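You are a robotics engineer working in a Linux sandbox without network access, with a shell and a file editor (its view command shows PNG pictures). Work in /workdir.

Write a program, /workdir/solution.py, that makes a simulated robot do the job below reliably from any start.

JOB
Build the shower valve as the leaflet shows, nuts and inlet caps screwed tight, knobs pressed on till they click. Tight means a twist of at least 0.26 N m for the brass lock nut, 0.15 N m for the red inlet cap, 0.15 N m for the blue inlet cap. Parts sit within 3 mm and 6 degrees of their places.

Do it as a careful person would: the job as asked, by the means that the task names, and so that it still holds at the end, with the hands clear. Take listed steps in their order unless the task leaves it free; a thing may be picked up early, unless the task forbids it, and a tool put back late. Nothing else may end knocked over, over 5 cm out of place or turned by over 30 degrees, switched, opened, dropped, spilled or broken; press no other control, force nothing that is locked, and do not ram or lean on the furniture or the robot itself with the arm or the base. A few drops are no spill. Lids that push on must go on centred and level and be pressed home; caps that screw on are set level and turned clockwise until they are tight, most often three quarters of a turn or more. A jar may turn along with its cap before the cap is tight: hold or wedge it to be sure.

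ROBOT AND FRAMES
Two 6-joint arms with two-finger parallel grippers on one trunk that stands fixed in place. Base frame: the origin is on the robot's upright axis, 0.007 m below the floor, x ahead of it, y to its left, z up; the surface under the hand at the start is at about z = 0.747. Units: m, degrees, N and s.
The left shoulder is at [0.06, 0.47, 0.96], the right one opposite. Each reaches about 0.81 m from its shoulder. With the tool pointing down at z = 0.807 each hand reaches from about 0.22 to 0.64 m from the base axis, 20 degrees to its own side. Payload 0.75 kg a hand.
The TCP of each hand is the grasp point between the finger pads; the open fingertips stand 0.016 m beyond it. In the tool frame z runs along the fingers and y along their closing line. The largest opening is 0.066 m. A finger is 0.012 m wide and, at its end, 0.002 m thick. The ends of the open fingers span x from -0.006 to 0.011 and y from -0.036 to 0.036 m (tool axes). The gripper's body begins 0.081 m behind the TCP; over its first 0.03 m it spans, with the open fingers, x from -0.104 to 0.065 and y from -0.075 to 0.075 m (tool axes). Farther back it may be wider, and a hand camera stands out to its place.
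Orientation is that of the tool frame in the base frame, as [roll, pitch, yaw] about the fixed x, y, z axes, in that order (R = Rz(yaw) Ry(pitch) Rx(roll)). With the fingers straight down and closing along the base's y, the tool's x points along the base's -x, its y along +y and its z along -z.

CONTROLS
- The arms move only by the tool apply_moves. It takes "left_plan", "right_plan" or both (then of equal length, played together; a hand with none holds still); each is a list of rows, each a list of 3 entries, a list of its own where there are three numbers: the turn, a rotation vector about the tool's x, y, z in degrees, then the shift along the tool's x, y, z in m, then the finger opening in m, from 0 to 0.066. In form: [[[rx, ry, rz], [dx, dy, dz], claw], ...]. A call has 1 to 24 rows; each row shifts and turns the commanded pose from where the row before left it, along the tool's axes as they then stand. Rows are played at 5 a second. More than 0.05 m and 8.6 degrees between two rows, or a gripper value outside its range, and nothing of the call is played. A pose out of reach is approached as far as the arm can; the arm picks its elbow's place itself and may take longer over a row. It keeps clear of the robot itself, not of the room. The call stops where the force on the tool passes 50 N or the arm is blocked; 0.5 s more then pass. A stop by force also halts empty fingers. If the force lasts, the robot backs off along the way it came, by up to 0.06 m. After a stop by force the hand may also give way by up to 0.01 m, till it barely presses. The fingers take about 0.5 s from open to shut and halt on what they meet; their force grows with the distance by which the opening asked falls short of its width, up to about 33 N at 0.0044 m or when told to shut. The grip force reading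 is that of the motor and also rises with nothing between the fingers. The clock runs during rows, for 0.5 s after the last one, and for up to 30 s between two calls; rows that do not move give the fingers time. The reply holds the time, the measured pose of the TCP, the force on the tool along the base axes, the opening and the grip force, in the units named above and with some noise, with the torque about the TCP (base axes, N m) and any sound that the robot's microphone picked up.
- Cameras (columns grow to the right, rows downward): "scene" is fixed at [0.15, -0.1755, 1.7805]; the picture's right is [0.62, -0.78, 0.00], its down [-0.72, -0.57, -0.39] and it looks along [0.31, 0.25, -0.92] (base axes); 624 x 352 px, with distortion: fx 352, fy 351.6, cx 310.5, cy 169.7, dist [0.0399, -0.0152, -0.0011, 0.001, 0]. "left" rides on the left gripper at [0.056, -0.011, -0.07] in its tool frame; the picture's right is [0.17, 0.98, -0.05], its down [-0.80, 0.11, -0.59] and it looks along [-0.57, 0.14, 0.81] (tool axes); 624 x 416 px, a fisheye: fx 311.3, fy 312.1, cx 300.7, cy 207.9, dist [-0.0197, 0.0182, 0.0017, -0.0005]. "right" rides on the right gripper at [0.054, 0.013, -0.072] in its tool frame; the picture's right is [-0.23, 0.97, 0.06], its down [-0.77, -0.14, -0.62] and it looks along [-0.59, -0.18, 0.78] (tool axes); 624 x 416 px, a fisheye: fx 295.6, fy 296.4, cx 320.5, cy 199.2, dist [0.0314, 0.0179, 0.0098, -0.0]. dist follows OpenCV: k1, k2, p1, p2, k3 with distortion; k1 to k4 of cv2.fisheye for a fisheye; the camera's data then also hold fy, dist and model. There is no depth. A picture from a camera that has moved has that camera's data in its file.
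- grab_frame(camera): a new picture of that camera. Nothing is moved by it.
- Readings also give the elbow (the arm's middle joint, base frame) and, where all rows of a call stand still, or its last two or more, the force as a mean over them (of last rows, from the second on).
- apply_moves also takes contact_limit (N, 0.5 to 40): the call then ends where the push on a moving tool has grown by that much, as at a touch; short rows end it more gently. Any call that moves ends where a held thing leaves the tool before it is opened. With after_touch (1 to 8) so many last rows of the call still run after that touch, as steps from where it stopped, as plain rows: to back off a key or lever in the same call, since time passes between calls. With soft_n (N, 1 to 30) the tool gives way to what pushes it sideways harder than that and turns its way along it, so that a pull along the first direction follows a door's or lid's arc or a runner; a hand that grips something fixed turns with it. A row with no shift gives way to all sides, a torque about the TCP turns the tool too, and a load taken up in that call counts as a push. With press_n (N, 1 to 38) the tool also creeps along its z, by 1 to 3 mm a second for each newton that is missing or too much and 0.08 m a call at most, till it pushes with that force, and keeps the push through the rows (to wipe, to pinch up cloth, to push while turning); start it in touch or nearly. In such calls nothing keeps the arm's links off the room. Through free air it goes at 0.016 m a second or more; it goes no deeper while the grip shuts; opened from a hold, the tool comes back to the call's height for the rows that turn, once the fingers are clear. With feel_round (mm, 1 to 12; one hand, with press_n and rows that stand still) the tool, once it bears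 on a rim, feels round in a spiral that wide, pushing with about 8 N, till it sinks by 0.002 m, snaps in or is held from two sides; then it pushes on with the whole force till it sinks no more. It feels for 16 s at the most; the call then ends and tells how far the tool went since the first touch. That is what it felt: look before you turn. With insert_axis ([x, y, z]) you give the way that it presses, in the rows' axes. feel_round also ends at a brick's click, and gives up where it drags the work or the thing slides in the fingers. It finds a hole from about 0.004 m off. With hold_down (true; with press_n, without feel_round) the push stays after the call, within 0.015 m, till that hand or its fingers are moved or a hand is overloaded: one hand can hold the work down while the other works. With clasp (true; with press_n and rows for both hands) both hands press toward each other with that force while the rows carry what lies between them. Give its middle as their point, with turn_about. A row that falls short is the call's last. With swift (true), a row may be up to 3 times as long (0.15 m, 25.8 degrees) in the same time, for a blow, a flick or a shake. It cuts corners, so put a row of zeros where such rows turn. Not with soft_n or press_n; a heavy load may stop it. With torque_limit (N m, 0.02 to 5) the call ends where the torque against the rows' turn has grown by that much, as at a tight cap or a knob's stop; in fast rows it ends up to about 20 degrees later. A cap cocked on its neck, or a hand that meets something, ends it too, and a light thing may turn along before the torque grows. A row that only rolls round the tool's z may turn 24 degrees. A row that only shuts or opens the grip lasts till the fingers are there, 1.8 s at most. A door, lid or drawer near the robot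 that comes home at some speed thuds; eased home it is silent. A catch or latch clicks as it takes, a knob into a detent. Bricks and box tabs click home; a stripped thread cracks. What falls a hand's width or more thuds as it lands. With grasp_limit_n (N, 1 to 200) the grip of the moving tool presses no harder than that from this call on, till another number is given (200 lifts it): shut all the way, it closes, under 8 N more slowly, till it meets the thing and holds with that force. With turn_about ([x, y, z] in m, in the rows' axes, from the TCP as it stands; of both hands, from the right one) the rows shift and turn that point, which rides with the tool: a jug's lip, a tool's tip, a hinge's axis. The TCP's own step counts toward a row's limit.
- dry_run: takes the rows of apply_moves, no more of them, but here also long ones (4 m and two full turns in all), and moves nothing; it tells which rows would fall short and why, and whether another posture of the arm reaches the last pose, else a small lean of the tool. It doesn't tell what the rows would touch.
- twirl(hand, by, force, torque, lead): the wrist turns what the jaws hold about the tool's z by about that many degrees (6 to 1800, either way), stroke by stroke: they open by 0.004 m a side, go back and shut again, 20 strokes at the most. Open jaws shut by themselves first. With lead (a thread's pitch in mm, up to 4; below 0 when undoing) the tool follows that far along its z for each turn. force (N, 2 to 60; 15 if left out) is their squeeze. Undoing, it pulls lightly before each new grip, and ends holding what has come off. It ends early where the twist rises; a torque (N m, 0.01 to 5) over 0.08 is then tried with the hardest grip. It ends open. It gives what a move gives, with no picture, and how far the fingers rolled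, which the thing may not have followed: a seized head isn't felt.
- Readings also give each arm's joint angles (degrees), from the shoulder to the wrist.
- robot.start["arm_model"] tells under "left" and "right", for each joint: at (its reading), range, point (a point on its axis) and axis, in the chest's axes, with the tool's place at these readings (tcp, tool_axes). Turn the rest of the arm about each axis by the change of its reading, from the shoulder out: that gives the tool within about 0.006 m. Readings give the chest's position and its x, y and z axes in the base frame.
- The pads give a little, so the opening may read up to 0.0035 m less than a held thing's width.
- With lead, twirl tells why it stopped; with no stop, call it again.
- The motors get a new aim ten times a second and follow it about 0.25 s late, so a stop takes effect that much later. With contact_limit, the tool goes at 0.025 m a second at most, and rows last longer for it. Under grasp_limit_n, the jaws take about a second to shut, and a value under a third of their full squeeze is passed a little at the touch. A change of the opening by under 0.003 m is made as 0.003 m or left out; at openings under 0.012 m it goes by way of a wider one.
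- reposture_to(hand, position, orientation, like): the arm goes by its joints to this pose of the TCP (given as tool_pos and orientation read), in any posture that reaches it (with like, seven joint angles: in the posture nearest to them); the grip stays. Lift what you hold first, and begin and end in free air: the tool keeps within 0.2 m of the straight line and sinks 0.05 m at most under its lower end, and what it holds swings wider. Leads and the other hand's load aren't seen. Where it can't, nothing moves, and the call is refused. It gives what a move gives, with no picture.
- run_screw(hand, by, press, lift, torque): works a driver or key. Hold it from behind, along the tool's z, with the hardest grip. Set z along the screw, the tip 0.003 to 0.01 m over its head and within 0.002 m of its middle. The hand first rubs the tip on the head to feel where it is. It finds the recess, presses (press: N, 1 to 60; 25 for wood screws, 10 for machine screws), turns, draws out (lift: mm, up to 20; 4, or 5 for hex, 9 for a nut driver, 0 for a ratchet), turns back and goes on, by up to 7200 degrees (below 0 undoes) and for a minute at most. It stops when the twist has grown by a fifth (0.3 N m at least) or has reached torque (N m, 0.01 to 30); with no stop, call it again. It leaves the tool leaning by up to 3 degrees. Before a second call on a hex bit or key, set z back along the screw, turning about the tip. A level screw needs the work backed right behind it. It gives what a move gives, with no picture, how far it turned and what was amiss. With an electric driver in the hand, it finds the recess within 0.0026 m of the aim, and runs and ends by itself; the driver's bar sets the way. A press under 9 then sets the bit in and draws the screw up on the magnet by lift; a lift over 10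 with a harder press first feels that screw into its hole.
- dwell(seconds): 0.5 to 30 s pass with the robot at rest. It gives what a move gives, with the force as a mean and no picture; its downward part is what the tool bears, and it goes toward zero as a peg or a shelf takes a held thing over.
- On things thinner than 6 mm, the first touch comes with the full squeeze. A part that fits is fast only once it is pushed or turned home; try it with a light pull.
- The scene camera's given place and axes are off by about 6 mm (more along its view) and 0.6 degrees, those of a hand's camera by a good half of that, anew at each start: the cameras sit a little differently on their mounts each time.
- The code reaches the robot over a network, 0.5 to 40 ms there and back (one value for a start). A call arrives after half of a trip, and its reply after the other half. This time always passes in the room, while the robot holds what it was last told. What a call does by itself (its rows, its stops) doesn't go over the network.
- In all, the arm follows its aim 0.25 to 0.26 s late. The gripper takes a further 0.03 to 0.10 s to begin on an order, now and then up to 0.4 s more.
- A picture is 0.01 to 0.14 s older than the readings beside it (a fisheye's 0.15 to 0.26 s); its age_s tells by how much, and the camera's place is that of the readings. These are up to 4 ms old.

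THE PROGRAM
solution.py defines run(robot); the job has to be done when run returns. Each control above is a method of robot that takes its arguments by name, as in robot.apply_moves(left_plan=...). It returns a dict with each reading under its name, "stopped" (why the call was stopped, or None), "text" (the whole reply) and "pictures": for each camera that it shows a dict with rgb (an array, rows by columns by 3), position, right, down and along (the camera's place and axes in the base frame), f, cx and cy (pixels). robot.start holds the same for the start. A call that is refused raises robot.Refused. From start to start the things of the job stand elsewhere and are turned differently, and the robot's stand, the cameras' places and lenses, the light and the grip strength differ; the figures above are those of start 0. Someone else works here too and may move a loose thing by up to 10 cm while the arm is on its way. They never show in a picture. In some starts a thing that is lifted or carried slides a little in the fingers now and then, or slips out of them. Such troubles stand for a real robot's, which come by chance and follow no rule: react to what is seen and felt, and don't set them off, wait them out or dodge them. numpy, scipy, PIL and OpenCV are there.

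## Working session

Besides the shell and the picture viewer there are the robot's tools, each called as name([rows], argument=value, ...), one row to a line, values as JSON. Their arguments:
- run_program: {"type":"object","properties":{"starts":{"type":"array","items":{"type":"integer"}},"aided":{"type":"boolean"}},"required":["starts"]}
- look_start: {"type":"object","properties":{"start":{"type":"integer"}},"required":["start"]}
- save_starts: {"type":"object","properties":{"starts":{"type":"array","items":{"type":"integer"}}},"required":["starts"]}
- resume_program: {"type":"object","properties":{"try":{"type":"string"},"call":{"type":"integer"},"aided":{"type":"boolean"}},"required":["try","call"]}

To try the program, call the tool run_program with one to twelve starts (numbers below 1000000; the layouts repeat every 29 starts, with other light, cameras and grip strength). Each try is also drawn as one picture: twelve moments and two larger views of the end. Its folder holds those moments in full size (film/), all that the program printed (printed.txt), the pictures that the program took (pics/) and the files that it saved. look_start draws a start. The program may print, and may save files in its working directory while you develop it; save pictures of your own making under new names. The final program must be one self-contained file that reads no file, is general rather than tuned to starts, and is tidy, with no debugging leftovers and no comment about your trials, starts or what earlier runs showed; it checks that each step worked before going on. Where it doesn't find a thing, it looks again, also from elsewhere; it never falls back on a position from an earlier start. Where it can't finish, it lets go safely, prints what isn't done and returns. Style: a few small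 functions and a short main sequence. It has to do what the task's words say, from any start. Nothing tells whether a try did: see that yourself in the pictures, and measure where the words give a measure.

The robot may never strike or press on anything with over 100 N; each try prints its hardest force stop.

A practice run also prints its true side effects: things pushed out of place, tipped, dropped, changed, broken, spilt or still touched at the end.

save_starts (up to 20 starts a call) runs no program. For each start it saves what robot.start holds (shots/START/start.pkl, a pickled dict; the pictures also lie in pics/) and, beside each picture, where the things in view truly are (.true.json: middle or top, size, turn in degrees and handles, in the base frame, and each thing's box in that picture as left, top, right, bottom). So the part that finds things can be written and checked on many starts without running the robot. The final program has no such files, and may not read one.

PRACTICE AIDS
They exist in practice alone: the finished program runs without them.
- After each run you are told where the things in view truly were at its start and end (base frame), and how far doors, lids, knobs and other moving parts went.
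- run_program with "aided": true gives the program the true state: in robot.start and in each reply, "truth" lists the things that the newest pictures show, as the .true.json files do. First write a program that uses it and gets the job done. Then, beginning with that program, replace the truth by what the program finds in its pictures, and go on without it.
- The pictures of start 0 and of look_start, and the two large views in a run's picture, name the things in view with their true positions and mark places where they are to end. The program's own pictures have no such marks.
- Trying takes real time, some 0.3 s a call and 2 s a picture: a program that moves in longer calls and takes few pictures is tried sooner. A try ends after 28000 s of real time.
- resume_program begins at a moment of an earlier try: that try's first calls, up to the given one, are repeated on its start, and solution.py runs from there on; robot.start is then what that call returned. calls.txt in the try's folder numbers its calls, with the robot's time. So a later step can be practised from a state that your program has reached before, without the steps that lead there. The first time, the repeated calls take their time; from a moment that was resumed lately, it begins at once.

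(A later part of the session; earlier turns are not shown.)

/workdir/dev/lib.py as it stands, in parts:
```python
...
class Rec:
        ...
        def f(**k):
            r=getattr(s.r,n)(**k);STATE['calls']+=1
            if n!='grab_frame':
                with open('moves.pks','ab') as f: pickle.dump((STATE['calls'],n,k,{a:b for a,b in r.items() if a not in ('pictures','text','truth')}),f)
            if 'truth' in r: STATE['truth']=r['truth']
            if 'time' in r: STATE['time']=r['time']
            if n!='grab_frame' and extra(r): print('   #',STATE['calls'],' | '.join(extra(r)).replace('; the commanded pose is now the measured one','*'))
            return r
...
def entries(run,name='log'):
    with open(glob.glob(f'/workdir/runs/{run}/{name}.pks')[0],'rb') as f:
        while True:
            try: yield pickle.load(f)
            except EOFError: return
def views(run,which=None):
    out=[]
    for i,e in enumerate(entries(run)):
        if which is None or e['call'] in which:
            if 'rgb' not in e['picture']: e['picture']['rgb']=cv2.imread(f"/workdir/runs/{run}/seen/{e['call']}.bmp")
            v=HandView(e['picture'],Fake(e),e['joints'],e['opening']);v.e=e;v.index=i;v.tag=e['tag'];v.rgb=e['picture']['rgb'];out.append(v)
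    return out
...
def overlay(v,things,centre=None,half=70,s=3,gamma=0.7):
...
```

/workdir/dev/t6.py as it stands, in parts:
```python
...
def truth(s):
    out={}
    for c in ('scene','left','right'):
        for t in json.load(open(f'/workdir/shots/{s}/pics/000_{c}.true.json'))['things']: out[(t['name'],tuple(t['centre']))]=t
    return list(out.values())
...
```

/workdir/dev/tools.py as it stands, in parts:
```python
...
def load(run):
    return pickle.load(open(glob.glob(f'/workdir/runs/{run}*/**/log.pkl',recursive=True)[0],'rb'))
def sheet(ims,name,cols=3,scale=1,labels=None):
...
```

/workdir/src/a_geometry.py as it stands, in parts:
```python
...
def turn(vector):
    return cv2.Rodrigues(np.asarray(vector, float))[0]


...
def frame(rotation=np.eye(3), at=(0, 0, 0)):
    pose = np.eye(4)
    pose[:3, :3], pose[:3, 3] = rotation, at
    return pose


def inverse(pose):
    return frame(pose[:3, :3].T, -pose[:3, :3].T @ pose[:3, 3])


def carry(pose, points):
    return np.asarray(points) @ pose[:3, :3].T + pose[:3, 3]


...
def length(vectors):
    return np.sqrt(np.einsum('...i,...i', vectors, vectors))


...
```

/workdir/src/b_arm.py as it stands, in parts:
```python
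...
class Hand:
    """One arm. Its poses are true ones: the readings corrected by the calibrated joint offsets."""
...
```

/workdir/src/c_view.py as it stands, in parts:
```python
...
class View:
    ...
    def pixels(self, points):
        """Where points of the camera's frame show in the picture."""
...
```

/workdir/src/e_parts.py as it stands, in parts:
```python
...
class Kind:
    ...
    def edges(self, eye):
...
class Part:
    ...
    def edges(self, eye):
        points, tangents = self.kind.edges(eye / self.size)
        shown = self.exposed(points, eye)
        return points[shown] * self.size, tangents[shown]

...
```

run_program(starts=[0,10,22], aided=true)

```text
start 0: the program ran to its end; ended at 2595 s after 1583 calls; force stops 0; side effects: none; picture: runs/029_start0/film.png
truly, at the start (base frame, m): shower valve body middle [0.425, 0.056, 0.775], turned -16.0 degrees; flow cartridge middle [0.682, 0.405, 0.784], turned -157.0 degrees; chrome sleeve middle [0.416, -0.236, 0.778], turned 49.0 degrees; trim ring middle [0.357, -0.177, 0.76], turned -148.0 degrees; thermostat cartridge middle [0.635, 0.36, 0.792], turned -172.0 degrees; chrome sleeve middle [0.642, -0.321, 0.769], turned 0.0 degrees; trim ring middle [0.314, -0.253, 0.76], turned -167.0 degrees; flow cartridge middle [0.657, 0.249, 0.784], turned -14.0 degrees; chrome sleeve middle [0.49, -0.384, 0.778], turned 104.0 degrees; trim ring middle [0.3, -0.323, 0.76], turned -73.0 degrees; temperature stop ring middle [0.417, 0.398, 0.761], turned -18.0 degrees; inlet strainer middle [0.465, 0.261, 0.775], turned 91.0 degrees; inlet strainer middle [0.486, 0.364, 0.775], turned 51.0 degrees; brass lock nut middle [0.441, 0.307, 0.763], turned 52.0 degrees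; flow knob middle [0.47, -0.185, 0.769], turned 83.0 degrees; brass lock nut middle [0.4, 0.243, 0.763], turned -112.0 degrees
truly, at the end (base frame, m): shower valve body middle [0.424, 0.056, 0.775], turned -17.0 degrees; flow cartridge middle [0.492, 0.055, 0.802], turned 166.0 degrees; chrome sleeve middle [0.369, 0.093, 0.803], turned 117.0 degrees; trim ring middle [0.431, 0.075, 0.806], turned 52.0 degrees; thermostat cartridge middle [0.43, 0.074, 0.802], turned 148.0 degrees; chrome sleeve middle [0.43, 0.074, 0.803], turned 45.0 degrees; trim ring middle [0.492, 0.055, 0.806], turned -81.0 degrees; flow cartridge middle [0.368, 0.093, 0.802], turned -44.0 degrees; chrome sleeve middle [0.492, 0.055, 0.803], turned 32.0 degrees; trim ring middle [0.369, 0.093, 0.806], turned 47.0 degrees; temperature stop ring middle [0.43, 0.074, 0.814], turned -53.0 degrees; brass lock nut middle [0.43, 0.074, 0.801], turned 116.0 degrees; flow knob middle [0.368, 0.093, 0.839], turned 79.0 degrees; brass lock nut middle [0.492, 0.054, 0.801], turned -10.0 degrees; temperature knob middle [0.43, 0.074, 0.842], turned -33.0 degrees; brass lock nut middle [0.368, 0.093, 0.801], turned -126.0 degrees

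start 10: the program ran to its end; ended at 1383 s after 774 calls; force stops 0; side effects: none; picture: runs/029_start10/film.png
truly, at the start (base frame, m): shower valve body middle [0.426, -0.038, 0.779], turned -119.0 degrees; flow cartridge middle [0.653, 0.304, 0.797], turned 60.0 degrees; chrome sleeve middle [0.518, -0.237, 0.781], turned -62.0 degrees; trim ring middle [0.352, -0.204, 0.762], turned -149.0 degrees; thermostat cartridge middle [0.639, 0.196, 0.797], turned 102.0 degrees; chrome sleeve middle [0.527, -0.391, 0.781], turned -133.0 degrees; trim ring middle [0.352, -0.302, 0.762], turned 70.0 degrees; flow cartridge middle [0.754, 0.183, 0.788], turned -83.0 degrees; chrome sleeve middle [0.51, -0.518, 0.772], turned -74.0 degrees; trim ring middle [0.319, -0.413, 0.762], turned 49.0 degrees; temperature stop ring middle [0.488, 0.208, 0.763], turned 176.0 degrees; inlet strainer middle [0.466, 0.313, 0.779], turned -2.0 degrees; inlet strainer middle [0.503, 0.108, 0.77], turned -163.0 degrees; brass lock nut middle [0.575, 0.333, 0.766], turned -110.0 degrees; flow knob middle [0.444, -0.221, 0.771], turned -9.0 degrees; brass lock nut middle [0.561, 0.258, 0.766], turned -10.0 degrees
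truly, at the end (base frame, m): shower valve body middle [0.425, -0.046, 0.779], turned -125.0 degrees; flow cartridge middle [0.653, 0.304, 0.797], turned 60.0 degrees; chrome sleeve middle [0.518, -0.237, 0.781], turned -62.0 degrees; trim ring middle [0.352, -0.204, 0.762], turned -149.0 degrees; thermostat cartridge middle [0.639, 0.196, 0.797], turned 102.0 degrees; chrome sleeve middle [0.527, -0.391, 0.781], turned -133.0 degrees; trim ring middle [0.352, -0.302, 0.762], turned 70.0 degrees; flow cartridge middle [0.754, 0.183, 0.788], turned -83.0 degrees; chrome sleeve middle [0.51, -0.518, 0.772], turned -74.0 degrees; trim ring middle [0.319, -0.413, 0.762], turned 49.0 degrees; temperature stop ring middle [0.488, 0.208, 0.763], turned 176.0 degrees; brass lock nut middle [0.575, 0.333, 0.766], turned -110.0 degrees; flow knob middle [0.444, -0.221, 0.771], turned -9.0 degrees; brass lock nut middle [0.561, 0.258, 0.766], turned -10.0 degrees; temperature knob middle [0.391, -0.381, 0.775], turned -71.0 degrees; brass lock nut middle [0.41, 0.155, 0.766], turned 50.0 degrees
Trying again: the strainer does not go home.
Trying again: the flow cartridge cannot be reached.
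Trying again: the flow cartridge cannot be reached.
Trying again: the flow cartridge cannot be reached.
Trying again: the flow cartridge cannot be reached.
Trying again: the flow cartridge cannot be reached.
Trying again: the flow cartridge cannot be reached.
Stopped: the flow cartridge is not in place. Not done: flow cartridge, thermostat cartridge, flow cartridge, lock nut, lock nut, lock nut, stop ring, sleeve, sleeve, sleeve, trim ring, trim ring, trim ring, flow knob, temperature knob, flow knob

start 22: the program ran to its end; ended at 1978 s after 1222 calls; force stops 0; side effects: none; picture: runs/029_start22/film.png
truly, at the start (base frame, m): shower valve body middle [0.372, 0.139, 0.78], turned -81.0 degrees; flow cartridge middle [0.461, 0.507, 0.799], turned 165.0 degrees; chrome sleeve middle [0.61, 0.0, 0.773], turned 19.0 degrees; trim ring middle [0.408, -0.098, 0.763], turned -167.0 degrees; thermostat cartridge middle [0.522, 0.491, 0.79], turned -124.0 degrees; chrome sleeve middle [0.672, -0.079, 0.773], turned 118.0 degrees; trim ring middle [0.425, -0.172, 0.763], turned -105.0 degrees; flow cartridge middle [0.53, 0.404, 0.79], turned -162.0 degrees; chrome sleeve middle [0.659, -0.264, 0.773], turned 140.0 degrees; trim ring middle [0.456, -0.238, 0.763], turned -153.0 degrees; temperature stop ring middle [0.343, 0.333, 0.764], turned -27.0 degrees; inlet strainer middle [0.327, 0.523, 0.78], turned -175.0 degrees; inlet strainer middle [0.286, 0.401, 0.78], turned -16.0 degrees; brass lock nut middle [0.241, 0.526, 0.766], turned -88.0 degrees; flow knob middle [0.485, -0.041, 0.773], turned 99.0 degrees; brass lock nut middle [0.247, 0.353, 0.766], turned -30.0 degrees
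truly, at the end (base frame, m): shower valve body middle [0.366, 0.145, 0.78], turned -80.0 degrees; flow cartridge middle [0.454, 0.49, 0.799], turned 173.0 degrees; chrome sleeve middle [0.61, 0.0, 0.773], turned 19.0 degrees; trim ring middle [0.408, -0.098, 0.763], turned -167.0 degrees; thermostat cartridge middle [0.522, 0.491, 0.79], turned -124.0 degrees; chrome sleeve middle [0.672, -0.079, 0.773], turned 118.0 degrees; trim ring middle [0.425, -0.172, 0.763], turned -105.0 degrees; flow cartridge middle [0.53, 0.404, 0.79], turned -162.0 degrees; chrome sleeve middle [0.659, -0.264, 0.773], turned 140.0 degrees; trim ring middle [0.456, -0.238, 0.763], turned -153.0 degrees; temperature stop ring middle [0.343, 0.333, 0.764], turned -27.0 degrees; brass lock nut middle [0.241, 0.526, 0.766], turned -88.0 degrees; flow knob middle [0.485, -0.041, 0.773], turned 99.0 degrees; brass lock nut middle [0.247, 0.353, 0.766], turned -30.0 degrees; temperature knob middle [0.476, -0.121, 0.777], turned 122.0 degrees; brass lock nut middle [0.391, 0.363, 0.766], turned 126.0 degrees
Trying again: the flow cartridge does not go home.
Trying again: the flow cartridge does not go home.
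Trying again: the flow cartridge does not go home.
Trying again: the flow cartridge does not go home.
Trying again: the flow cartridge does not go home.
Trying again: the flow cartridge does not go home.
Stopped: the flow cartridge is not in place. Not done: flow cartridge, thermostat cartridge, flow cartridge, lock nut, lock nut, lock nut, stop ring, sleeve, sleeve, sleeve, trim ring, trim ring, trim ring, flow knob, temperature knob, flow knob
```

```bash
cd /workdir; cut -c1-900 runs/029_start0/dev.txt | head -150
```

```text
  spot #120 1 [('strain', 0.82), ('strain', 0.82), ('red ca', 0.88), ('blue c', 0.82), ('flow c', 0.67), ('flow c', 0.66), ('thermo', 0.73), ('lock n', 0.86), ('lock n', 0.83), ('lock n', 0.83), ('stop r', 0.78)]
  spot #120 1 [('sleeve', 0.81), ('sleeve', 0.77), ('sleeve', 0.76), ('trim r', 0.83), ('trim r', 0.82), ('trim r', 0.79), ('flow k', 0.78), ('flow k', 0.74), ('temper', 0.76)]
0 strainer #120 t 151 cpu 34
  exam #131 -0.9,-0.5,-1.2 t 3.8 s 0.85 at 489.6,364.9 low 7.2
  leg left cost 0.2 lean 0 yaws -50 0 dist 0.44 0.55  cpu 0.3
  appr #134 0.1,0.8,0.0 t 2.9 s 0.82 w 65.9
  insp #142 -0.8,0.9,1.9 t 5.3 s 0.68 w 11.3
  insp #145 -0.5,0.5,0.4 t 1.8 s 0.64 w 11.3
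      body 0.1,-0.1,0.3,0.1 0.78 
  insp #149 0.9,-0.8,-2.0 t 1.7 s 0.64 w 11.3
      body -0.1,-0.0,-0.1,-0.1 0.75 
  lower #150 0:0.2,0.1,29.5/1 0:-0.0,0.5,25.6/1 0:-0.0,0.1,21.8/1 0:0.2,-0.2,18.5/1 0:0.1,-0.1,14.5/1 0:-0.3,0.4,11.1/2 0:-0.0,0.1,8.0/1 0:0.1,-0.0,4.8/0 0:-0.0,-0.3,1.7/2 0:0.0,-0.1,0.3/6 5:0.1,-0.1,0.2/17 10:0.1,-0.0,0.2/20 0:0.1,0.0,0.3/4 
      body -0.2,0.1,0.2,-0.0 0.75 
  look #168 -0.6,1.0,0.4 t 2.0 s 0.97 w 65.9
1 strainer #168 t 240 cpu 36
  exam #178 -0.6,0.6,-0.3 t 1.5 s 0.84 at 468.4,261.8 low 7.3
  leg left cost 0.5 lean 12 yaws 0 0 dist 0.46 0.60  cpu 0.5
  appr #181 2.0,0.3,-1.3 t 1.8 s 0.90 w 65.9
  insp #187 -0.0,0.4,1.1 t 2.5 s 0.71 w 11.3
  insp #190 -0.2,0.1,0.3 t 0.6 s 0.65 w 11.3
      body 0.4,0.2,-0.2,0.0 0.76 
  insp #194 -0.1,0.1,0.2 t 0.6 s 0.67 w 11.3
      body 0.1,0.4,0.1,-0.0 0.70 
  lower #195 0:0.2,-0.9,29.4/1 0:0.4,-0.8,27.5/2 0:1.3,-0.3,25.3/2 0:1.4,-0.4,23.2/1 0:1.6,-0.5,19.9/2 0:1.2,-0.5,16.8/0 0:1.1,-0.4,13.8/1 0:0.7,-0.5,10.8/2 0:0.7,-0.6,9.1/1 0:0.8,-0.7,7.3/1 0:0.8,-0.5,5.5/1 0:0.9,-0.5,5.3/2 5:0.3,-0.2,1.0/2 0:0.5,-0.4,0.9/6 5:0.5,-0.4,0.9/13 10:0.4,-0.4,0.9/16 0:0.4,-0.3,0.9/8 
      body 0.0,-0.3,-0.0,-0.0 0.73 
  look #218 -0.2,0.4,0.6 t 0.5 s 0.92 w 65.9
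2 red cap #218 t 314 cpu 39
  exam #221 -0.1,0.5,-1.2 t 0.6 s 0.93 at 562.4,373.0 low 6.9
  leg left cost 0.0 lean 0 yaws 0 0 dist 0.51 0.55  cpu 0.1
  appr #224 -0.3,0.3,0.9 t 0.1 s 0.88 w 65.9
  insp #231 0.3,0.1,-0.8 t 0.6 s 0.82 w 24.6
  insp #234 -0.1,0.1,0.4 t 0.7 s 0.84 w 24.6
      body -0.6,-0.1,-0.0,0.1 0.77 
  insp #239 -0.1,0.0,0.1 t 0.4 s 0.82 w 24.6
      body 0.1,-0.2,-0.0,-0.1 0.75 
      unsettled #243 2.5,0.3,2.5 Fz -1.0
  lower #243 0:2.8,-0.5,23.9/-1 5:0.1,3.9,10.3/-1 0:1.6,-1.7,9.3/-1 5:0.1,1.2,0.8/0 0:0.6,0.4,0.9/2 5:0.6,0.4,0.9/5 10:0.4,0.4,0.9/15 0:0.3,0.7,0.9/3 
      body -0.0,0.3,0.3,-0.2 0.77 
  look #257 -0.4,0.9,2.0 t 1.7 s 0.83 w 65.6
2t red cap #257 t 371 cpu 40
      body -0.1,0.1,0.1,0.0 0.76 
  look #260 -0.4,0.8,1.9 t 1.6 s 0.86 w 65.6
      unsettled #268 -0.1,1.3,-0.1 Fz 1.2
20:0.08 20:0.03 20:0.03 20:0.06 20:0.05 20:0.07 20:0.02 20:0.04 20:0.03 20:0.01 20:0.02 20:0.01 20:0.02 20:0.04 20:0.04 |w24.6 f-1 l0| 20:0.07 20:0.07 20:0.02 20:-0.01 20:0.09 20:0.03 20:0.04 20:0.04 20:0.04 20:0.04 20:0.07 20:0.08 20:0.02 20:0.07 20:0.03 |w24.6 f-1 l0| 20:0.02 20:0.01 20:0.02 20:0.06 20:0.02 20:0.04 20:0.03 20:0.04 20:0.07 20:0.07 20:0.00 20:0.05 20:0.07 20:0.05 20:0.04 |w24.6 f0 l0|       unsettled #339 1.3,-0.1,-0.4 Fz -2.0
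20:-0.01 20:0.04 20:0.13 20:0.23 5:0.49 |w24.6 f3 l0| 
3 blue cap #348 t 542 cpu 42
  exam #352 0.9,1.2,-4.7 t 1.8 s 0.72 at 497.5,407.1 low 1.8
  leg left cost 0.4 lean 12 yaws 0 0 dist 0.44 0.60  cpu 0.6
  appr #355 -1.6,0.2,4.8 t 0.3 s 0.81 w 65.6
  insp #364 -0.1,0.1,0.4 t 1.8 s 0.81 w 24.3
  insp #367 0.1,-0.0,-0.1 t 0.4 s 0.84 w 24.3
      body 0.4,1.3,-0.3,-0.5 0.70 
  insp #371 0.1,0.1,-0.1 t 1.0 s 0.78 w 24.3
      body -0.1,0.2,-0.3,-0.1 0.71 
      unsettled #375 0.8,1.6,-2.0 Fz 0.3
  lower #375 0:2.1,0.3,17.1/1 0:2.1,0.1,14.4/1 0:2.2,0.2,13.1/1 5:0.1,1.3,3.9/-1 0:0.3,0.5,1.1/10 0:0.3,0.4,1.2/3 5:0.3,0.3,1.1/11 10:0.2,0.4,1.1/14 0:0.3,0.6,1.1/7 
      body -0.5,0.4,0.1,-0.1 0.69 
  look #390 -1.1,1.3,2.6 t 2.5 s 0.80 w 65.9
3t blue cap #390 t 601 cpu 44
      body 0.1,0.0,-0.1,-0.0 0.67 
  look #393 -1.3,1.4,2.8 t 2.5 s 0.82 w 65.9
20:0.08 20:0.04 20:0.04 20:0.02 20:0.03 20:0.04 20:0.08 10:0.07 |w24.6 f0 l14| 20:0.09 20:0.07 20:0.06 20:-0.02 20:0.03 20:0.06 20:0.06 10:0.05 |w24.6 f1 l14|       unsettled #429 -1.0,-0.6,-0.3 Fz -1.6
20:0.03 20:0.05 20:0.00 20:0.03 20:0.07 20:0.03 20:0.09 10:0.07 |w24.3 f1 l14| 20:0.06 20:0.08 20:0.03 20:0.03 20:0.05 20:0.05 20:0.06 10:0.08 |w24.3 f3 l15| 20:0.07 20:0.05 20:0.05 20:0.01 20:0.02 20:0.03 20:0.08 10:0.03 |w24.3 f0 l14|       unsettled #477 1.6,-0.5,3.9 Fz -0.5
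20:0.06 20:0.05 20:0.01 20:0.03 20:0.03 20:0.06 20:0.08 10:0.09 |w24.6 f2 l15| 20:0.08 20:0.06 20:0.15 5:0.20 5:0.21 5:0.51 |w24.3 f-2 l15| 
4 flow cartridge #502 t 794 cpu 45
  exam #513 -0.2,0.8,-1.4 t 0.4 s 0.71 at 660.4,252.0 low 0.9
  leg left cost 0.9 lean 20 yaws 0 0 dist 0.64 0.49  cpu 0.4
  appr #516 0.1,-0.1,-0.2 t 0.1 s 0.71 w 65.9
      unsettled #522 -0.7,0.6,-1.9 Fz 0.0
  insp #526 -0.8,0.1,0.9 t 1.2 s 0.67 w 13.5
  insp #529 -0.1,0.1,0.1 t 0.7 s 0.72 w 13.5
      body -1.5,-0.9,-0.0,-0.2 0.92 
  insp #533 0.0,-0.1,-0.1 t 0.1 s 0.72 w 13.5
      body 0.2,0.2,-0.1,0.1 0.86 
  lower #535 0:0.5,-0.3,38.9/1 0:0.1,0.1,37.4/1 0:-0.1,0.1,36.2/1 5:-0.7,0.8,32.5/0 0:-0.4,0.4,32.5/3 5:-0.5,0.3,29.3/0 0:-0.4,0.1,29.2/6 5:-0.3,-0.1,26.9/2 0:-0.2,-0.2,26.9/6 5:-0.4,0.0,23.7/0 0:-0.2,-0.2,23.4/8 5:-0.2,0.1,20.3/1 0:-0.3,0.0,20.2/5 5:-0.1,-0.0,15.5/0 0:0.1,-0.3,15.1/8 5:-0.2,0.1,11.9/2 0:0.1,-0.2,11.8/7 5:-0.3,0.2,8.4/1 0:-0.2,-0.5,7.8/6 5:-0.2,0.2,2.9/0 0:-0.1,-0.3,2.7/7 5:-0.4,-0.2,1.1/8 0:0.0,-0.6,0.9/7 5:0.1,-0.5,0.9/13 10:0.1,-0.5,0.9/15 15:0.1,-0.5,0.9/19 20:0.1,-0.4,0.9/22 25:0.0,-0.2,0.9/24 0:-0.1,-0.3,0.9/-1 
      body -0.1,-0.4,0.4,-0.1 0.77 
  look #569 -0.3,0.2,1.5 t 0.9 s 0.72 w 65.6
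5 thermostat cartridge #569 t 921 cpu 48
  exam #572 -0.7,0.8,0.9 t 0.2 s 0.73 at 636.9,363.0 low 9.8
  leg left cost 0.3 lean 8 yaws 0 0 dist 0.59 0.54  cpu 0.3
  appr #575 -0.4,0.2,0.7 t 0.5 s 0.76 w 65.6
      unsettled #580 -0.6,1.0,-0.9 Fz -0.1
  insp #584 0.3,-0.3,-0.6 t 0.4 s 0.68 w 13.8
  insp #587 -0.0,0.1,-0.1 t 0.3 s 0.74 w 13.5
      body 0.3,0.6,-0.3,-0.1 0.86 
  insp #592 0.0,0.1,0.0 t 0.5 s 0.73 w 13.5
      body 0.1,0.3,-0.0,-0.0 0.84 
      unsettled #596 1.7,-0.4,2.1 Fz -3.1
  lower #596 0:3.4,-2.4,41.6/-1 5:-0.2,0.3,32.0/1 0:2.3,-2.8,31.9/2 5:1.4,-2.1,25.4/0 0:1.6,-2.2,25.4/0 5:1.0,-1.6,21.5/2 0:1.0,-1.7,21.4/4 5:0.9,-1.6,19.6/3 0:1.0,-1.6,19.5/7 5:0.8,-1.5,17.4/3 0:0.9,-1.4,16.5/6 5:0.7,-0.9,13.9/5 0:0.8,-1.1,12.2/6 0:0.8,-1.1,12.1/8 5:0.5,-0.8,8.1/2 0:0.7,-1.1,7.0/10 5:0.2,-0.6,0.9/2 0:0.6,-0.8,0.8/11 5:0.6,-0.9,0.8/17 10:0.6,-0.9,0.8/23 15:0.6,-0.9,0.8/24 20:0.7,-1.1,0.4/25 25:0.9,-0.7,-0.4/26 0:0.8,-0.7,-0.4/4 
      body 0.0,-0.2,-0.2,0.0 0.76 
  look #632 0.1,-0.0,1.2 t 1.0 s 0.69 w 65.6
6 flow cartridge #632 t 1037 cpu 50
  exam #635 -0.7,1.3,0.1 t 0.9 s 0.73 at 684.5,408.9 low 2.0
  leg left cost 0.7 lean 20 yaws 0 0 dist 0.63 0.60  cpu 0.2
  appr #638 0.1,-0.1,-0.6 t 0.5 s 0.72 w 65.6
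      unsettled #644 0.5,-0.9,-0.1 Fz -2.3
  insp #648 -0.2,0.3,0.2 t 2.2 s 0.73 w 13.5
  insp #651 -0.1,0.1,0.2 t 0.9 s 0.69 w 13.5
      body 0.3,0.3,0.1,0.0 0.83 
  insp #655 -0.1,-0.0,0.1 t 0.3 s 0.72 w 13.5
      body 0.1,0.1,-0.2,0.1 0.74 
      unsettled #659 0.5,1.3,0.2 Fz -0.4
  lower #659 0:1.5,0.2,37.4/2 0:1.4,0.2,37.2/4 5:1.2,-0.1,30.1/1 0:1.7,-0.4,30.0/2 5:1.5,-0.3,24.9/1 0:1.8,-0.7,24.6/6 5:1.0,0.1,20.0/0 0:1.1,0.0,19.9/3 5:1.0,0.1,17.2/4 0:1.0,-0.1,17.0/3 5:0.9,0.2,14.1/4 0:0.9,-0.0,13.9/6 5:0.4,0.3,10.3/5 0:0.7,-0.0,10.0/10 5:0.6,0.1,6.4/3 0:0.8,-0.1,6.3/9 5:0.0,0.4,1.9/2 0:0.3,0.2,1.8/5 5:0.4,0.1,1.6/7 10:0.3,0.4,1.2/12 15:0.4,0.3,1.1/18 20:0.4,0.1,1.2/24 25:-0.1,0.6,1.0/27 0:-0.0,0.5,1.0/6 
      body 0.2,0.1,0.1,-0.1 0.72 
  look #696 0.3,-0.1,0.4 t 1.5 s 0.76 w 65.9
7 lock nut #696 t 1163 cpu 51
  exam #706 0.2,0.4,1.2 t 0.7 s 0.86 at 505.2,200.3 low 8.0
  leg left cost 0.0 lean 0 yaws 0 0 dist 0.52 0.49  cpu 0.1
  appr #709 -0.5,0.1,0.4 t 1.0 s 0.88 w 65.9
  insp #715 2.0,-1.1,0.1 t 1.0 s 0.77 w 31.9
  insp #718 0.0,0.1,0.2 t 1.0 s 0.76 w 31.9
      body -0.4,-1.0,0.5,-0.1 0.86 
  insp #723 -0.0,-0.2,-0.4 t 0.9 s 0.79 w 31.9
      body -0.2,-0.2,-0.1,0.0 0.83 
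  lower #724 0:-0.3,-0.3,25.4/1 0:-0.1,-0.1,19.9/1 0:0.6,0.0,13.9/1 0:0.3,0.2,7.9/0 0:0.7,-0.3,2.1/1 0:0.4,0.3,-1.2/4 0:0.5,0.2,-1.2/11 5:0.7,0.1,-1.3/21 10:0.6,0.1,-1.4/23 0:0.6,0.1,-1.4/11 
      body -0.1,0.1,0.1,0.0 0.80 
  look #739 -1.0,1.1,1.7 t 0.6 s 0.83 w 65.9
7t lock nut #739 t 1222 cpu 53
      body -0.1,-0.0,-0.2,-0.0 0.80 
  look #742 0.3,0.5,-1.3 t 2.3 s 0.82 w 65.9
20:0.04 20:0.11 20:0.05 20:0.06 20:0.07 20:0.03 20:0.02 20:0.01 20:0.08 20:0.00 20:0.06 20:0.02 20:0.08 20:0.00 20:0.06 |w31.9 f2 l0|       unsettled #773 0.5,1.5,-0.7 Fz -1.4
20:0.11 20:0.05 20:0.08 20:0.07 20:0.12 20:0.05 20:0.05 20:0.02 20:0.05 20:0.03 20:0.06 20:0.05 20:0.03 20:0.06 20:0.01 |w31.6 f0 l0| 20:0.05 20:0.05 20:0.04 20:0.03 20:0.04 20:0.03 20:0.04 20:0.04 20:0.07 20:0.03 20:0.06 20:0.05 20:0.07 20:0.03 20:0.06 |w31.9 f0 l0| 20:0.04 20:0.08 20:0.08 20:0.32 5:0.36 5:0.44 5:0.48 5:0.41 5:0.53 |w31.9 f1 l0| 
8 lock nut #831 t 1394 cpu 55
  exam #835 -0.4,0.9,-0.2 t 1.0 s 0.75 at 443.7,308.6 low 6.8
  leg left cost 0.1 lean 0 yaws 0 0 dist 0.42 0.54  cpu 0.1
  appr #838 0.1,-0.0,0.4 t 1.3 s 0.89 w 65.9
  insp #845 -0.4,0.1,0.6 t 1.5 s 0.81 w 31.6
  insp #848 0.1,-0.1,-0.2 t 0.9 s 0.74 w 31.6
      body 0.3,0.6,-0.0,-0.2 0.86 
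  insp #853 -0.1,-0.0,0.2 t 0.9 s 0.76 w 31.6
      body 0.1,0.4,-0.0,0.0 0.83 
  lower #855 0:-0.0,0.3,26.6/0 0:0.3,0.2,23.5/2 0:0.7,-0.4,21.1/1 0:1.0,-0.8,18.2/0 0:0.3,-0.5,14.6/1 0:0.2,-0.3,10.7/0 0:0.3,-0.7,7.1/2 0:0.5,-1.0,4.7/4 0:0.6,-1.0,4.7/7 5:-0.4,0.1,-0.7/2 0:-0.1,-0.2,-0.8/10 5:0.3,-0.5,-1.0/11 10:0.3,-0.5,-1.0/14 0:0.2,-0.5,-1.0/4 
      body -0.0,-0.0,-0.1,0.0 0.79 
  look #875 0.4,0.1,-1.3 t 1.9 s 0.80 w 65.6
8t lock nut #875 t 1454 cpu 56
      body 0.0,-0.2,-0.1,-0.0 0.79 
  look #878 -0.4,0.7,0.2 t 3.8 s 0.84 w 65.6
      unsettled #887 1.6,0.7,0.2 Fz -0.1
20:0.06 20:0.07 20:0.02 20:0.06 20:0.00 20:0.06 20:0.05 20:0.02 20:0.04 20:0.06 20:0.05 20:0.03 20:0.04 20:0.04 20:0.08 |w31.6 f0 l0|       unsettled #912 0.9,0.5,0.8 Fz 0.7
20:0.05 20:0.03 20:0.07 20:0.00 20:0.03 20:0.07 20:0.07 20:0.02 20:0.06 20:0.03 20:0.11 20:0.03 20:0.07 20:0.02 20:0.06 |w31.6 f-1 l0|       unsettled #937 2.1,0.4,0.4 Fz -1.4
20:0.09 20:0.03 20:0.04 20:0.06 20:0.05 20:0.06 20:0.07 20:0.04 20:0.04 20:0.03 20:0.01 20:0.05 20:0.07 20:-0.03 20:0.04 |w31.9 f0 l0|       unsettled #962 1.1,0.3,-0.3 Fz -0.3
20:0.09 20:0.05 20:0.06 20:0.06 20:0.51 |w31.9 f0 l0| 
9 lock nut #971 t 1629 cpu 58
  exam #975 -0.1,0.5,-0.2 t 0.7 s 0.85 at 403.6,243.7 low 6.9
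  leg left cost 0.5 lean 12 yaws 0 0 dist 0.41 0.60  cpu 0.6
  appr #978 -1.0,0.6,1.7 t 0.3 s 0.77 w 65.9
      unsettled #984 0.8,-1.0,0.7 Fz 0.6
  insp #988 0.8,-0.4,-0.7 t 0.6 s 0.81 w 31.6
  insp #991 0.2,-0.2,-0.4 t 0.3 s 0.80 w 31.6
      body 0.8,0.4,0.1,-0.0 0.78 
```

```bash
cd /workdir; cat > dev/lg.py <<'E'
"""lg.py run [first [last]] [-v]: compact view of dev.txt"""
import sys,re,glob
a=[x for x in sys.argv[1:] if x[0]!='-'];V='-v' in sys.argv;Q='-q' in sys.argv
lo=int(a[1]) if len(a)>1 else -1;hi=int(a[2]) if len(a)>2 else (lo if len(a)>1 else 99)
num=lambda s:[float(x) for x in s.split(',')]
for d in sorted(glob.glob(f'/workdir/runs/{a[0]}')):
  print('==',d.split('/')[-1]);cur=-1;head=None
  for l in open(d+'/dev.txt').read().split('\n'):
    m=re.match(r'(\d+)t? [a-z]',l)
    if m: cur=int(m.group(1));head=l.split(' t ')[0];continue
    if not lo<=cur<=hi or not l.strip(): continue
    w=l.split()
    if not V:
        l=re.sub(r'\s*unsettled #\d+ (\S+) Fz \S+',lambda m:m.group(0) if max(map(abs,num(m.group(1))))>(5 if Q else 3) else '',l);w=l.split()
        if not w: continue
        if w[0]=='body' and max(map(abs,num(w[1])))<(4 if Q else 2) and float(w[2])>0.5: continue
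        if w[0] in('insp','appr','look') and max(map(abs,num(w[2])))<(4 if Q else 3) and float(w[6])>(0.5 if Q else 0.58) and (float(w[4])<7 or Q): continue
        if w[0]=='exam' and float(w[6])>0.64 and float(w[4])<(30 if Q else 6): continue
        if w[0]=='leg' and float(w[3])<(3.5 if Q else 2) and 'STOP' not in l: continue
        if w[0]=='spot':
            sc=eval(l[l.index('['):])
            if cur<0 and len(sc) in(9,11) and min(s for _,s in sc)>0.6: continue
            if cur<0: l='  spot %d %s'%(len(sc),[s for s in sc if s[1]<0.62])
        if w[0]=='lower' or re.match(r'\d+:\S+,\S+/',w[0]):
            st=[x for x in w if re.match(r'\d+:\S+,\S+/',x)]
            if st:
                e=num(st[-1].split(':')[1].split('/')[0])
                if abs(e[2])<2.6 and max(map(abs,e))<3.5 and ('!' not in l or 'snap' in l): continue
            if len(w)>9: l=' '.join(['  ']+w[:4]+['..%d..'%len(w)]+w[-4:])
        if re.match(r'\d+:-?\d\.\d\d ',l+' ') or w[0][0]=='|':
            t=[float(x.split(':')[1]) for x in w if re.match(r'\d+:',x)]
            if t and max(t)<0.3 and min(t)>-0.15 and '!' not in l: continue
            if len(w)>14: l='   ..'+' '.join(w[-(8 if Q else 14):])
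    if head: print(head);head=None
    print(l[:700])
E
python dev/lg.py 029_start0 9 19; python dev/lg.py 029_start10; python dev/lg.py 029_start22 -1 3 | head -50
```

```text
== 029_start0
9t lock nut #1013
   ..l14| 20:0.05 20:0.04 20:0.02 20:0.03 20:0.06 20:0.30 5:0.33 5:0.35 5:0.29 5:0.43 |w31.6 f1 l14|
20:0.37 5:0.45 5:0.68 |w31.6 f0 l14| 
10 stop ring #1131
   lower #1165 0:0.6,0.3,30.4/0 0:0.9,0.2,27.3/1 ..18.. 10:0.4,-0.5,-2.0/17 15:0.4,-0.6,-2.5/21 20:0.1,-0.2,-2.8/30 0:0.1,-0.2,-2.8/9
11 sleeve #1186
      unsettled #1199 3.3,0.4,0.6 Fz -2.9
13 sleeve #1280
  leg right cost 2.1 lean -36 yaws -50 -160 dist 0.44 0.68  cpu 1.9
  look #1325 -2.5,2.7,-1.9 t 1.2 s 0.51 w 65.9
15 trim ring #1368
  leg right cost 2.7 lean 32 yaws 130 -40 dist 0.42 0.66  cpu 1.7
16 trim ring #1411
  leg right cost 3.5 lean 36 yaws -110 -30 dist 0.34 0.68  cpu 1.6
17 flow knob #1456
      unsettled #1482 2.0,0.0,5.7 Fz 0.1
19 flow knob #1539
  leg right cost 2.3 lean -40 yaws 0 -150 dist 0.34 0.68  cpu 1.8
end #1583 t 2594 cpu 87
== 029_start10
  spot 11 [('flow c', 0.56)]
1 strainer #174
  insp #201 -2.1,2.1,3.8 t 2.5 s 0.66 w 12.4
   lower #205 0:-0.4,-1.7,34.6/8 5:-1.9,1.8,21.7/0 ..14.. 0:-0.4,-0.8,6.1/6 5:-0.6,-0.7,6.1/3 10:-0.9,0.5,6.0/8 0:-1.3,0.5,6.5/-2
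   lower #227 0:0.2,-0.2,33.5/0 0:0.9,-1.0,33.2/11 ..13.. 0:0.3,-0.6,4.5/3 5:0.3,-0.6,4.4/2 10:0.1,-0.1,4.3/6 0:-0.0,-0.2,6.2/0
   lower #250 0:1.8,-2.3,33.9/6 5:-1.1,1.9,22.4/-1 ..12.. 0:-0.2,0.2,4.9/8 5:0.2,-0.8,4.9/4 10:0.3,-0.8,4.9/7 0:0.1,-0.9,5.0/0
  lower #268 0:-1.1,1.4,4.2/1 0:2.2,-1.8,3.6/4 0:2.2,-1.9,3.6/3 
!! Trying again: the strainer does not go home.
  insp #302 -1.5,0.2,4.1 t 1.7 s 0.65 w 12.2
   lower #303 0:0.1,-0.8,34.4/6 5:-2.0,1.8,20.5/-1 ..11.. 0:-1.0,-0.4,6.1/0 5:-0.7,-0.7,5.7/2 10:-0.7,-0.6,5.7/7 0:-1.1,-0.3,7.7/-1
   lower #323 0:0.4,-0.1,36.0/1 5:-2.2,2.0,21.0/-2 ..13.. 0:-1.1,-1.3,6.9/0 5:-1.1,-1.7,6.9/3 10:-1.1,-1.0,6.7/6 0:-1.4,-0.9,9.1/-2
  insp #341 3.4,-0.2,-5.0 t 3.2 s 0.63 w 12.2
2 red cap #357
  appr #363 -1.5,0.4,4.3 t 0.3 s 0.87 w 66.0
2t red cap #393
  look #396 -0.9,0.7,4.2 t 2.1 s 0.77 w 66.0
   ..20:0.01 20:0.03 20:0.01 20:0.06 20:0.02 20:0.09 20:0.18 |w26.8 f2 l5| 20:0.36 |w26.8 f0 l4|
3 blue cap #520
      body 0.0,0.0,0.0,0.0 0.21 FAILED
      body 0.6,-0.9,3.0,-0.6 0.75 
   lower #553 0:-0.3,-0.7,17.6/0 0:0.4,-1.4,14.4/1 ..12.. 0:-0.2,-1.3,3.1/7 5:0.2,-2.1,3.2/3 10:-0.2,-0.8,2.8/6 0:-0.8,-0.5,5.5/-1
      unsettled #573 1.6,-2.0,3.4 Fz -0.4
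   lower #573 0:1.9,-2.6,26.6/0 5:-0.6,2.0,14.8/-2 ..12.. 0:0.5,-1.5,3.0/1 5:0.6,-1.5,3.1/2 10:0.5,-1.7,2.9/5 0:0.3,-1.6,3.7/-2
   lower #594 0:0.9,-0.6,22.2/0 0:0.7,-1.4,18.7/1 ..13.. 0:-0.2,0.4,2.7/9 5:0.1,0.1,2.7/12 10:0.1,0.2,2.6/20 0:-0.1,0.1,2.7/2
3t blue cap #611
   ..20:0.05 20:0.05 |w26.6 f0 l0| 20:0.03 20:0.09 20:0.04 20:0.22 5:0.19 5:0.61 |w26.8 f1 l0|
4 flow cartridge #723
!! Trying again: the flow cartridge cannot be reached.
!! Trying again: the flow cartridge cannot be reached.
!! Trying again: the flow cartridge cannot be reached.
!! Trying again: the flow cartridge cannot be reached.
!! Trying again: the flow cartridge cannot be reached.
!! Trying again: the flow cartridge cannot be reached.
!! Stopped: the flow cartridge is not in place. Not done: flow cartridge, thermostat cartridge, flow cartridge, lock nut, lock nut, lock nut, stop ring, sleeve, sleeve, sleeve, trim ring, trim ring, trim ring, flow knob, temperature knob, flow knob
end #774 t 1383 cpu 82
== 029_start22
3t blue cap #399
   ..20:0.04 20:0.00 20:0.03 20:0.02 20:0.05 20:0.05 20:0.04 20:0.01 20:0.08 20:0.18 5:0.46 |w27.4 f0 l0|
```

```bash
cd /workdir; python dev/lg.py 029_start10 1 -v | head -14 | cut -c1-420; python dev/lg.py 029_start10 2 3 -v | head -24 | cut -c1-900;python dev/lg.py 029_start10 4 -v | head -4; python dev/lg.py 029_start22 4 -v | head -16 | cut -c1-700
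```

```text
== 029_start10
1 strainer #174
  exam #184 0.3,0.3,-1.4 t 0.5 s 0.76 at 512.2,109.1 low -0.2
  leg left cost 0.6 lean 16 yaws 0 0 dist 0.58 0.61  cpu 0.5
  appr #187 1.8,-0.7,-1.5 t 1.9 s 0.81 w 66.0
  insp #194 -2.0,1.6,2.9 t 1.2 s 0.75 w 12.4
  insp #197 -0.2,0.2,0.5 t 0.6 s 0.68 w 12.4
      body 0.5,0.1,-0.1,-0.0 0.82 
  insp #201 -2.1,2.1,3.8 t 2.5 s 0.66 w 12.4
      body -0.2,-0.1,-0.0,-0.1 0.74 
      unsettled #205 -0.9,-0.5,0.6 Fz 6.8
  lower #205 0:-0.4,-1.7,34.6/8 5:-1.9,1.8,21.7/0 0:-0.8,0.1,19.0/2 0:-0.3,-0.4,18.1/7 5:-1.1,-0.2,11.4/0 0:-0.6,0.1,9.6/3 0:-0.6,-0.5,8.9/5 5:-0.7,-0.5,6.1/1 0:-0.4,-0.8,6.1/6 5:-0.6,-0.7,6.1/3 10:-0.9,0.5,6.0/8 0:-1.3,0.5,6.5/-2 
  insp #225 1.2,-1.0,-2.0 t 0.6 s 0.70 w 12.4
      body 0.9,-1.3,-0.4,0.3 0.75 
== 029_start10
2 red cap #357
  exam #360 1.7,0.2,-4.5 t 1.2 s 0.83 at 446.6,366.3 low 4.7
  leg left cost 0.3 lean 8 yaws 0 0 dist 0.40 0.59  cpu 0.5
  appr #363 -1.5,0.4,4.3 t 0.3 s 0.87 w 66.0
  insp #369 0.6,0.2,-0.4 t 0.6 s 0.84 w 26.8
  insp #372 -0.1,0.2,0.3 t 0.7 s 0.81 w 26.8
      body -0.3,-0.1,0.4,0.1 0.84 
  insp #376 0.2,0.0,-0.3 t 0.5 s 0.82 w 26.8
      body 0.2,-0.2,0.2,0.0 0.82 
  lower #379 0:-0.8,1.0,17.7/0 0:0.7,-0.6,13.5/1 0:0.8,-1.0,9.7/1 0:0.3,-0.6,5.6/1 0:0.7,-0.1,2.0/3 0:0.8,-0.2,1.9/13 5:1.1,-0.2,1.9/15 10:1.1,-0.2,1.9/16 0:0.8,-0.3,1.8/5 
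      body -0.1,0.2,-0.1,0.0 0.76 
  look #393 0.0,-0.4,2.2 t 1.1 s 0.82 w 66.0
2t red cap #393
      body 0.0,0.2,-0.1,-0.0 0.76 
  look #396 -0.9,0.7,4.2 t 2.1 s 0.77 w 66.0
20:0.08 20:0.06 20:0.02 20:0.03 20:0.02 20:0.08 20:0.03 20:-0.02 |w26.4 f0 l5| 20:0.03 20:0.02 20:0.01 20:0.06 20:0.03 20:0.08 20:0.07 20:0.01 |w26.8 f1 l4|       unsettled #431 0.8,-0.7,1.4 Fz -0.8
20:0.04 20:0.07 20:0.05 20:0.03 20:0.02 20:0.01 20:0.02 20:0.02 |w26.4 f1 l5| 20:0.06 20:-0.01 20:0.01 20:0.00 20:0.02 20:0.04 20:0.05 20:0.00 |w26.4 f3 l4| 20:0.02 20:0.02 20:0.03 20:0.02 20:0.02 20:0.02 20:0.06 20:0.06 |w26.8 f3 l4| 20:0.06 20:0.04 20:0.00 20:0.00 20:0.00 20:0.05 20:0.04 20:0.03 |w26.4 f2 l5| 20:0.02 20:0.05 20:0.03 20:0.02 20:0.03 20:0.02 20:0.05 20:0.08 |w26.4 f0 l5| 20:0.02 20:0.01 20:0.03 20:0.01 20:0.06 20:0.02 20:0.09 20:0.18 |w26.8 f2 l5| 20:0.36 |w26.8 f0 l4| 
3 blue cap #520
  exam #524 0.4,0.2,-1.6 t 0.5 s 0.74 at 432.2,297.9 low 7.5
  leg left cost 1.0 lean -20 yaws 0 150 dist 0.41 0.62  cpu 1.2
  appr #527 -0.6,0.3,1.4 t 0.1 s 0.87 w 65.6
      unsettled #532 -1.4,-1.4,-1.2 Fz -1.2
  insp #536 0.6,0.2,0.1 t 0.7 s 0.77 w 26.2
== 029_start10
4 flow cartridge #723
  exam #728 2.0,-0.1,-1.7 t 1.5 s 0.73 at 765.0,184.3 low 2.0
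!! Trying again: the flow cartridge cannot be reached.
== 029_start22
4 flow cartridge #498
  exam #510 1.0,-0.3,-0.7 t 0.9 s 0.72 at 478.2,501.4 low 12.5
  leg left cost 0.0 lean 0 yaws 0 0 dist 0.42 0.42  cpu 0.1
  appr #513 -0.8,-0.1,1.7 t 0.6 s 0.68 w 65.9
  insp #519 -0.1,0.5,-1.1 t 1.0 s 0.73 w 15.1
  insp #522 -0.1,0.2,0.6 t 0.9 s 0.66 w 15.1
      body -0.0,0.6,-0.1,-0.3 0.80 
  insp #526 -0.2,-0.2,-0.1 t 0.4 s 0.68 w 15.1
      body 0.5,0.1,0.0,0.0 0.82 
  lower #529 0:0.1,-0.0,41.4/1 0:-0.4,-0.2,38.4/3 0:-0.3,-0.2,36.5/4 0:-0.2,-0.2,35.5/5 5:-0.6,-0.1,28.8/-1 0:-0.2,-0.1,27.0/5 0:-0.1,-0.2,25.1/5 0:-0.2,-0.1,23.0/5 0:-0.1,-0.2,21.1/6 0:-0.4,0.0,18.6/5 0:-0.1,-0.4,16.8/6 0:-0.2,-0.1,15.0/5 0:-0.3,0.0,12.4/6 0:-0.0,0.0,10.0/6 0:-0.4,0.0,7.3/6 0:0.0,0.1,5.2/5 0:0.0,0.0,3.9/6 5:-0.3,-0.1,1.4/2 0:0.1,-0.1,1.5/12 5:0.1,-0.1,1.6/16 10:0.4,-0.0,1.4/23 15:0.6,-0.1,1.1/22 20:0.5,-0.1,0.3/24 25:0.5,-0.5,-3.9/24 20:0.5,-0.4,-4.9/23 25:0.7,-0.7,-7.8/24 20:0.4,-0.6,-8.8/23 0:0.0,-1.0,-9.2/1 
  insp #560 5.6,-0.7,-3.7 t 1.7 s 0.59 w 15.1
      body -0.4,-0.2,-0.3,-0.0 0.82 
  lower #562 0:0.2,1.0,40.5/1 0:0.8,0.6,35.8/0 0:0.2,1.0,31.5/1 0:2.4,-0.1,29.7/9 0:2.8,-0.4,29.6/8 5:3.0,0.9,29.1/5 10:4.7,0.6,28.5/8 15:4.5,0.9,27.5/10 20:4.5,0.7,27.4/16 25:3.1,2.0,27.5/20 0:2.7,1.5,27.1/-1 
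  insp #576 -2.9,1.3,-0.2 t 1.4 s 0.54 w 15.1
      body -0.1,0.0,0.0,-0.0 0.85 
```

```bash
cd /workdir; cat > dev/ov.py <<'E'
"""ov.py run:call,call ... : overlays of logged fits (-f whole pictures)"""
from lib import *
ims=[];lab=[];F='-f' in sys.argv
for a in [x for x in sys.argv[1:] if x[0]!='-']:
    run,cs=a.split(':');cs=[int(c) for c in cs.split(',')];run=run.replace('_','_start')
    fits=list(entries(run,'fits'));bodies=list(entries(run,'bodies'))
    for v in views(run,cs):
        c=v.e['call'];th=[f['fit'] for f in fits if f['call']==c]+[b['body'] for b in bodies if b['call']==c]
        if F or not th:
            im=v.rgb.copy()
            for t in th:
                rel=inverse(v.camera)@t.pose
                for q in v.pixels(carry(rel,t.edges(inverse(rel)[:3,3])[0])): cv2.circle(im,tuple(np.int32(q.round())),0,(0,255,0))
            ims.append(cv2.resize(im,None,fx=0.8,fy=0.8,interpolation=cv2.INTER_AREA))
        else: ims.append(overlay(v,th,half=80,s=2))
        lab.append(f'{run[9:]}#{c} {v.tag}')
sheet(ims,'a',cols=min(len(ims),3 if F else 4),labels=lab)
E
cd dev; grep -n "insp" ../runs/029_start22/dev.txt | sed -n 13,16p; python ov.py 029_10:201,302,341,$(grep insp ../runs/029_start10/dev.txt | sed -n 4p | grep -o '#[0-9]*' | tr -d '#') 029_22:$(grep insp ../runs/029_start22/dev.txt | sed -n 13,16p | grep -o '#[0-9]*' | tr -d '#' | paste -sd,)
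```

```text
67:  insp #519 -0.1,0.5,-1.1 t 1.0 s 0.73 w 15.1
68:  insp #522 -0.1,0.2,0.6 t 0.9 s 0.66 w 15.1
70:  insp #526 -0.2,-0.2,-0.1 t 0.4 s 0.68 w 15.1
73:  insp #560 5.6,-0.7,-3.7 t 1.7 s 0.59 w 15.1
```

View /workdir/tmp/a.png

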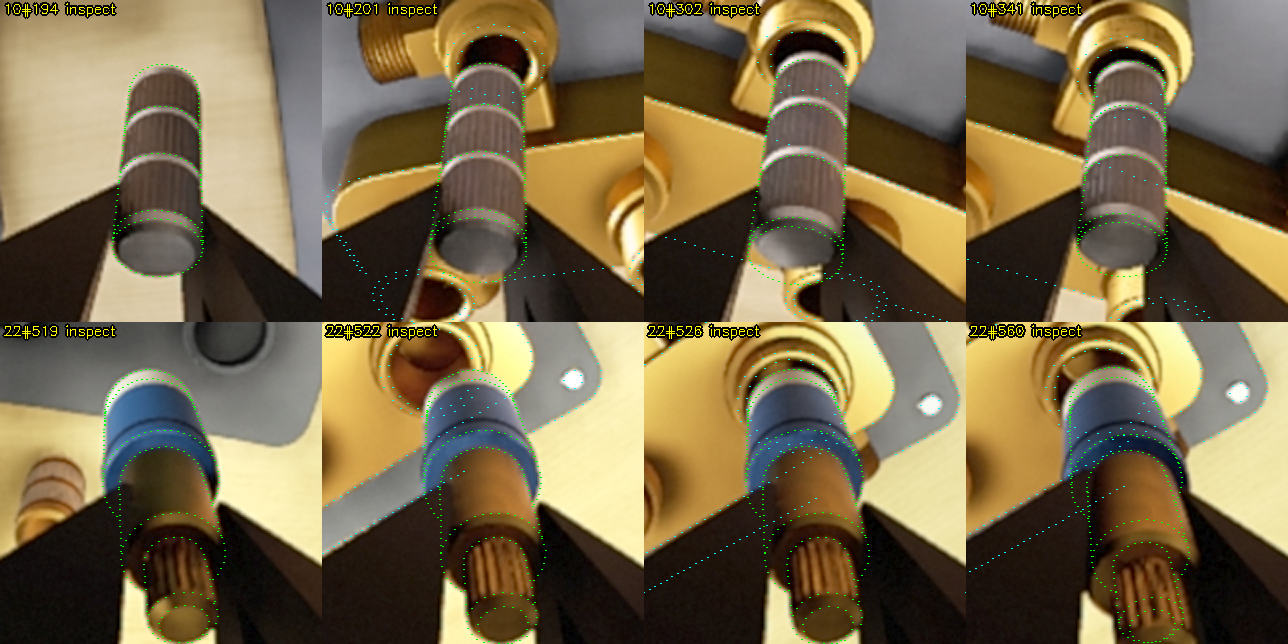

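```bash
cd /workdir/dev; python - <<'E'
from lib import *
from t6 import truth
st=pickle.load(open('/workdir/shots/0/start.pkl','rb'))
m=st['arm_model']['left']
print([(j['at'],j['range']) for j in (m['joints'] if 'joints' in m else m)])
h=type('R',(),dict(start=st))();H=Hand(h,'left');print(H.joints/DEG)
print([l for l in st['text'].split('\n') if 'allow' in l])
for s in range(29):
    T=truth(s);o=[]
    for t in T:
        if 'body' in t['name']: continue
        d=min(length((np.array(t['centre'])-sh)[:2]) for sh in SHOULDER.values())
        if d>0.685: o.append('%s %.3f z%.3f'%(t['name'][:6],d,t['foot_top_z'][0]))
    b=[t for t in T if 'body' in t['name']][0];k=b['size'][0]/220
    P=frame(turn(UP*b['yaw']*DEG),[*b['centre'][:2],b['foot_top_z'][0]])
    Hh=carry(P,np.c_[np.array(BORES+INLETS),np.zeros(5)]*k)
    dl,dr=(length((Hh-sh)[:,:2]) for sh in SHOULDER.values())
    print(s,'seat L %.2f R %.2f best %.2f'%(dl.max(),dr[:3].max(),np.minimum(dl,dr).max()),o)
for z in (0.75,0.79,0.81):
  for lim in ((66,32),(72,25),(78,20)):
    best=max((0.06*np.cos(a)+0.3*np.sin(a)+0.3*np.sin(a+b)+np.sqrt(0.213**2-dz**2),a/DEG,b/DEG,np.arccos(dz/0.213)/DEG) for a in np.arange(40,lim[0]+.1,.5)*DEG for b in np.arange(lim[1],70,.5)*DEG for dz in [0.96+0.3*np.cos(a)-0.06*np.sin(a)+0.3*np.cos(a+b)-z] if abs(dz)<0.213)
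    print(z,lim,np.round(best,3))
E
```

```text
Traceback (most recent call last):
  File "<stdin>", line 5, in <module>
TypeError: string indices must be integers, not 'str'
```

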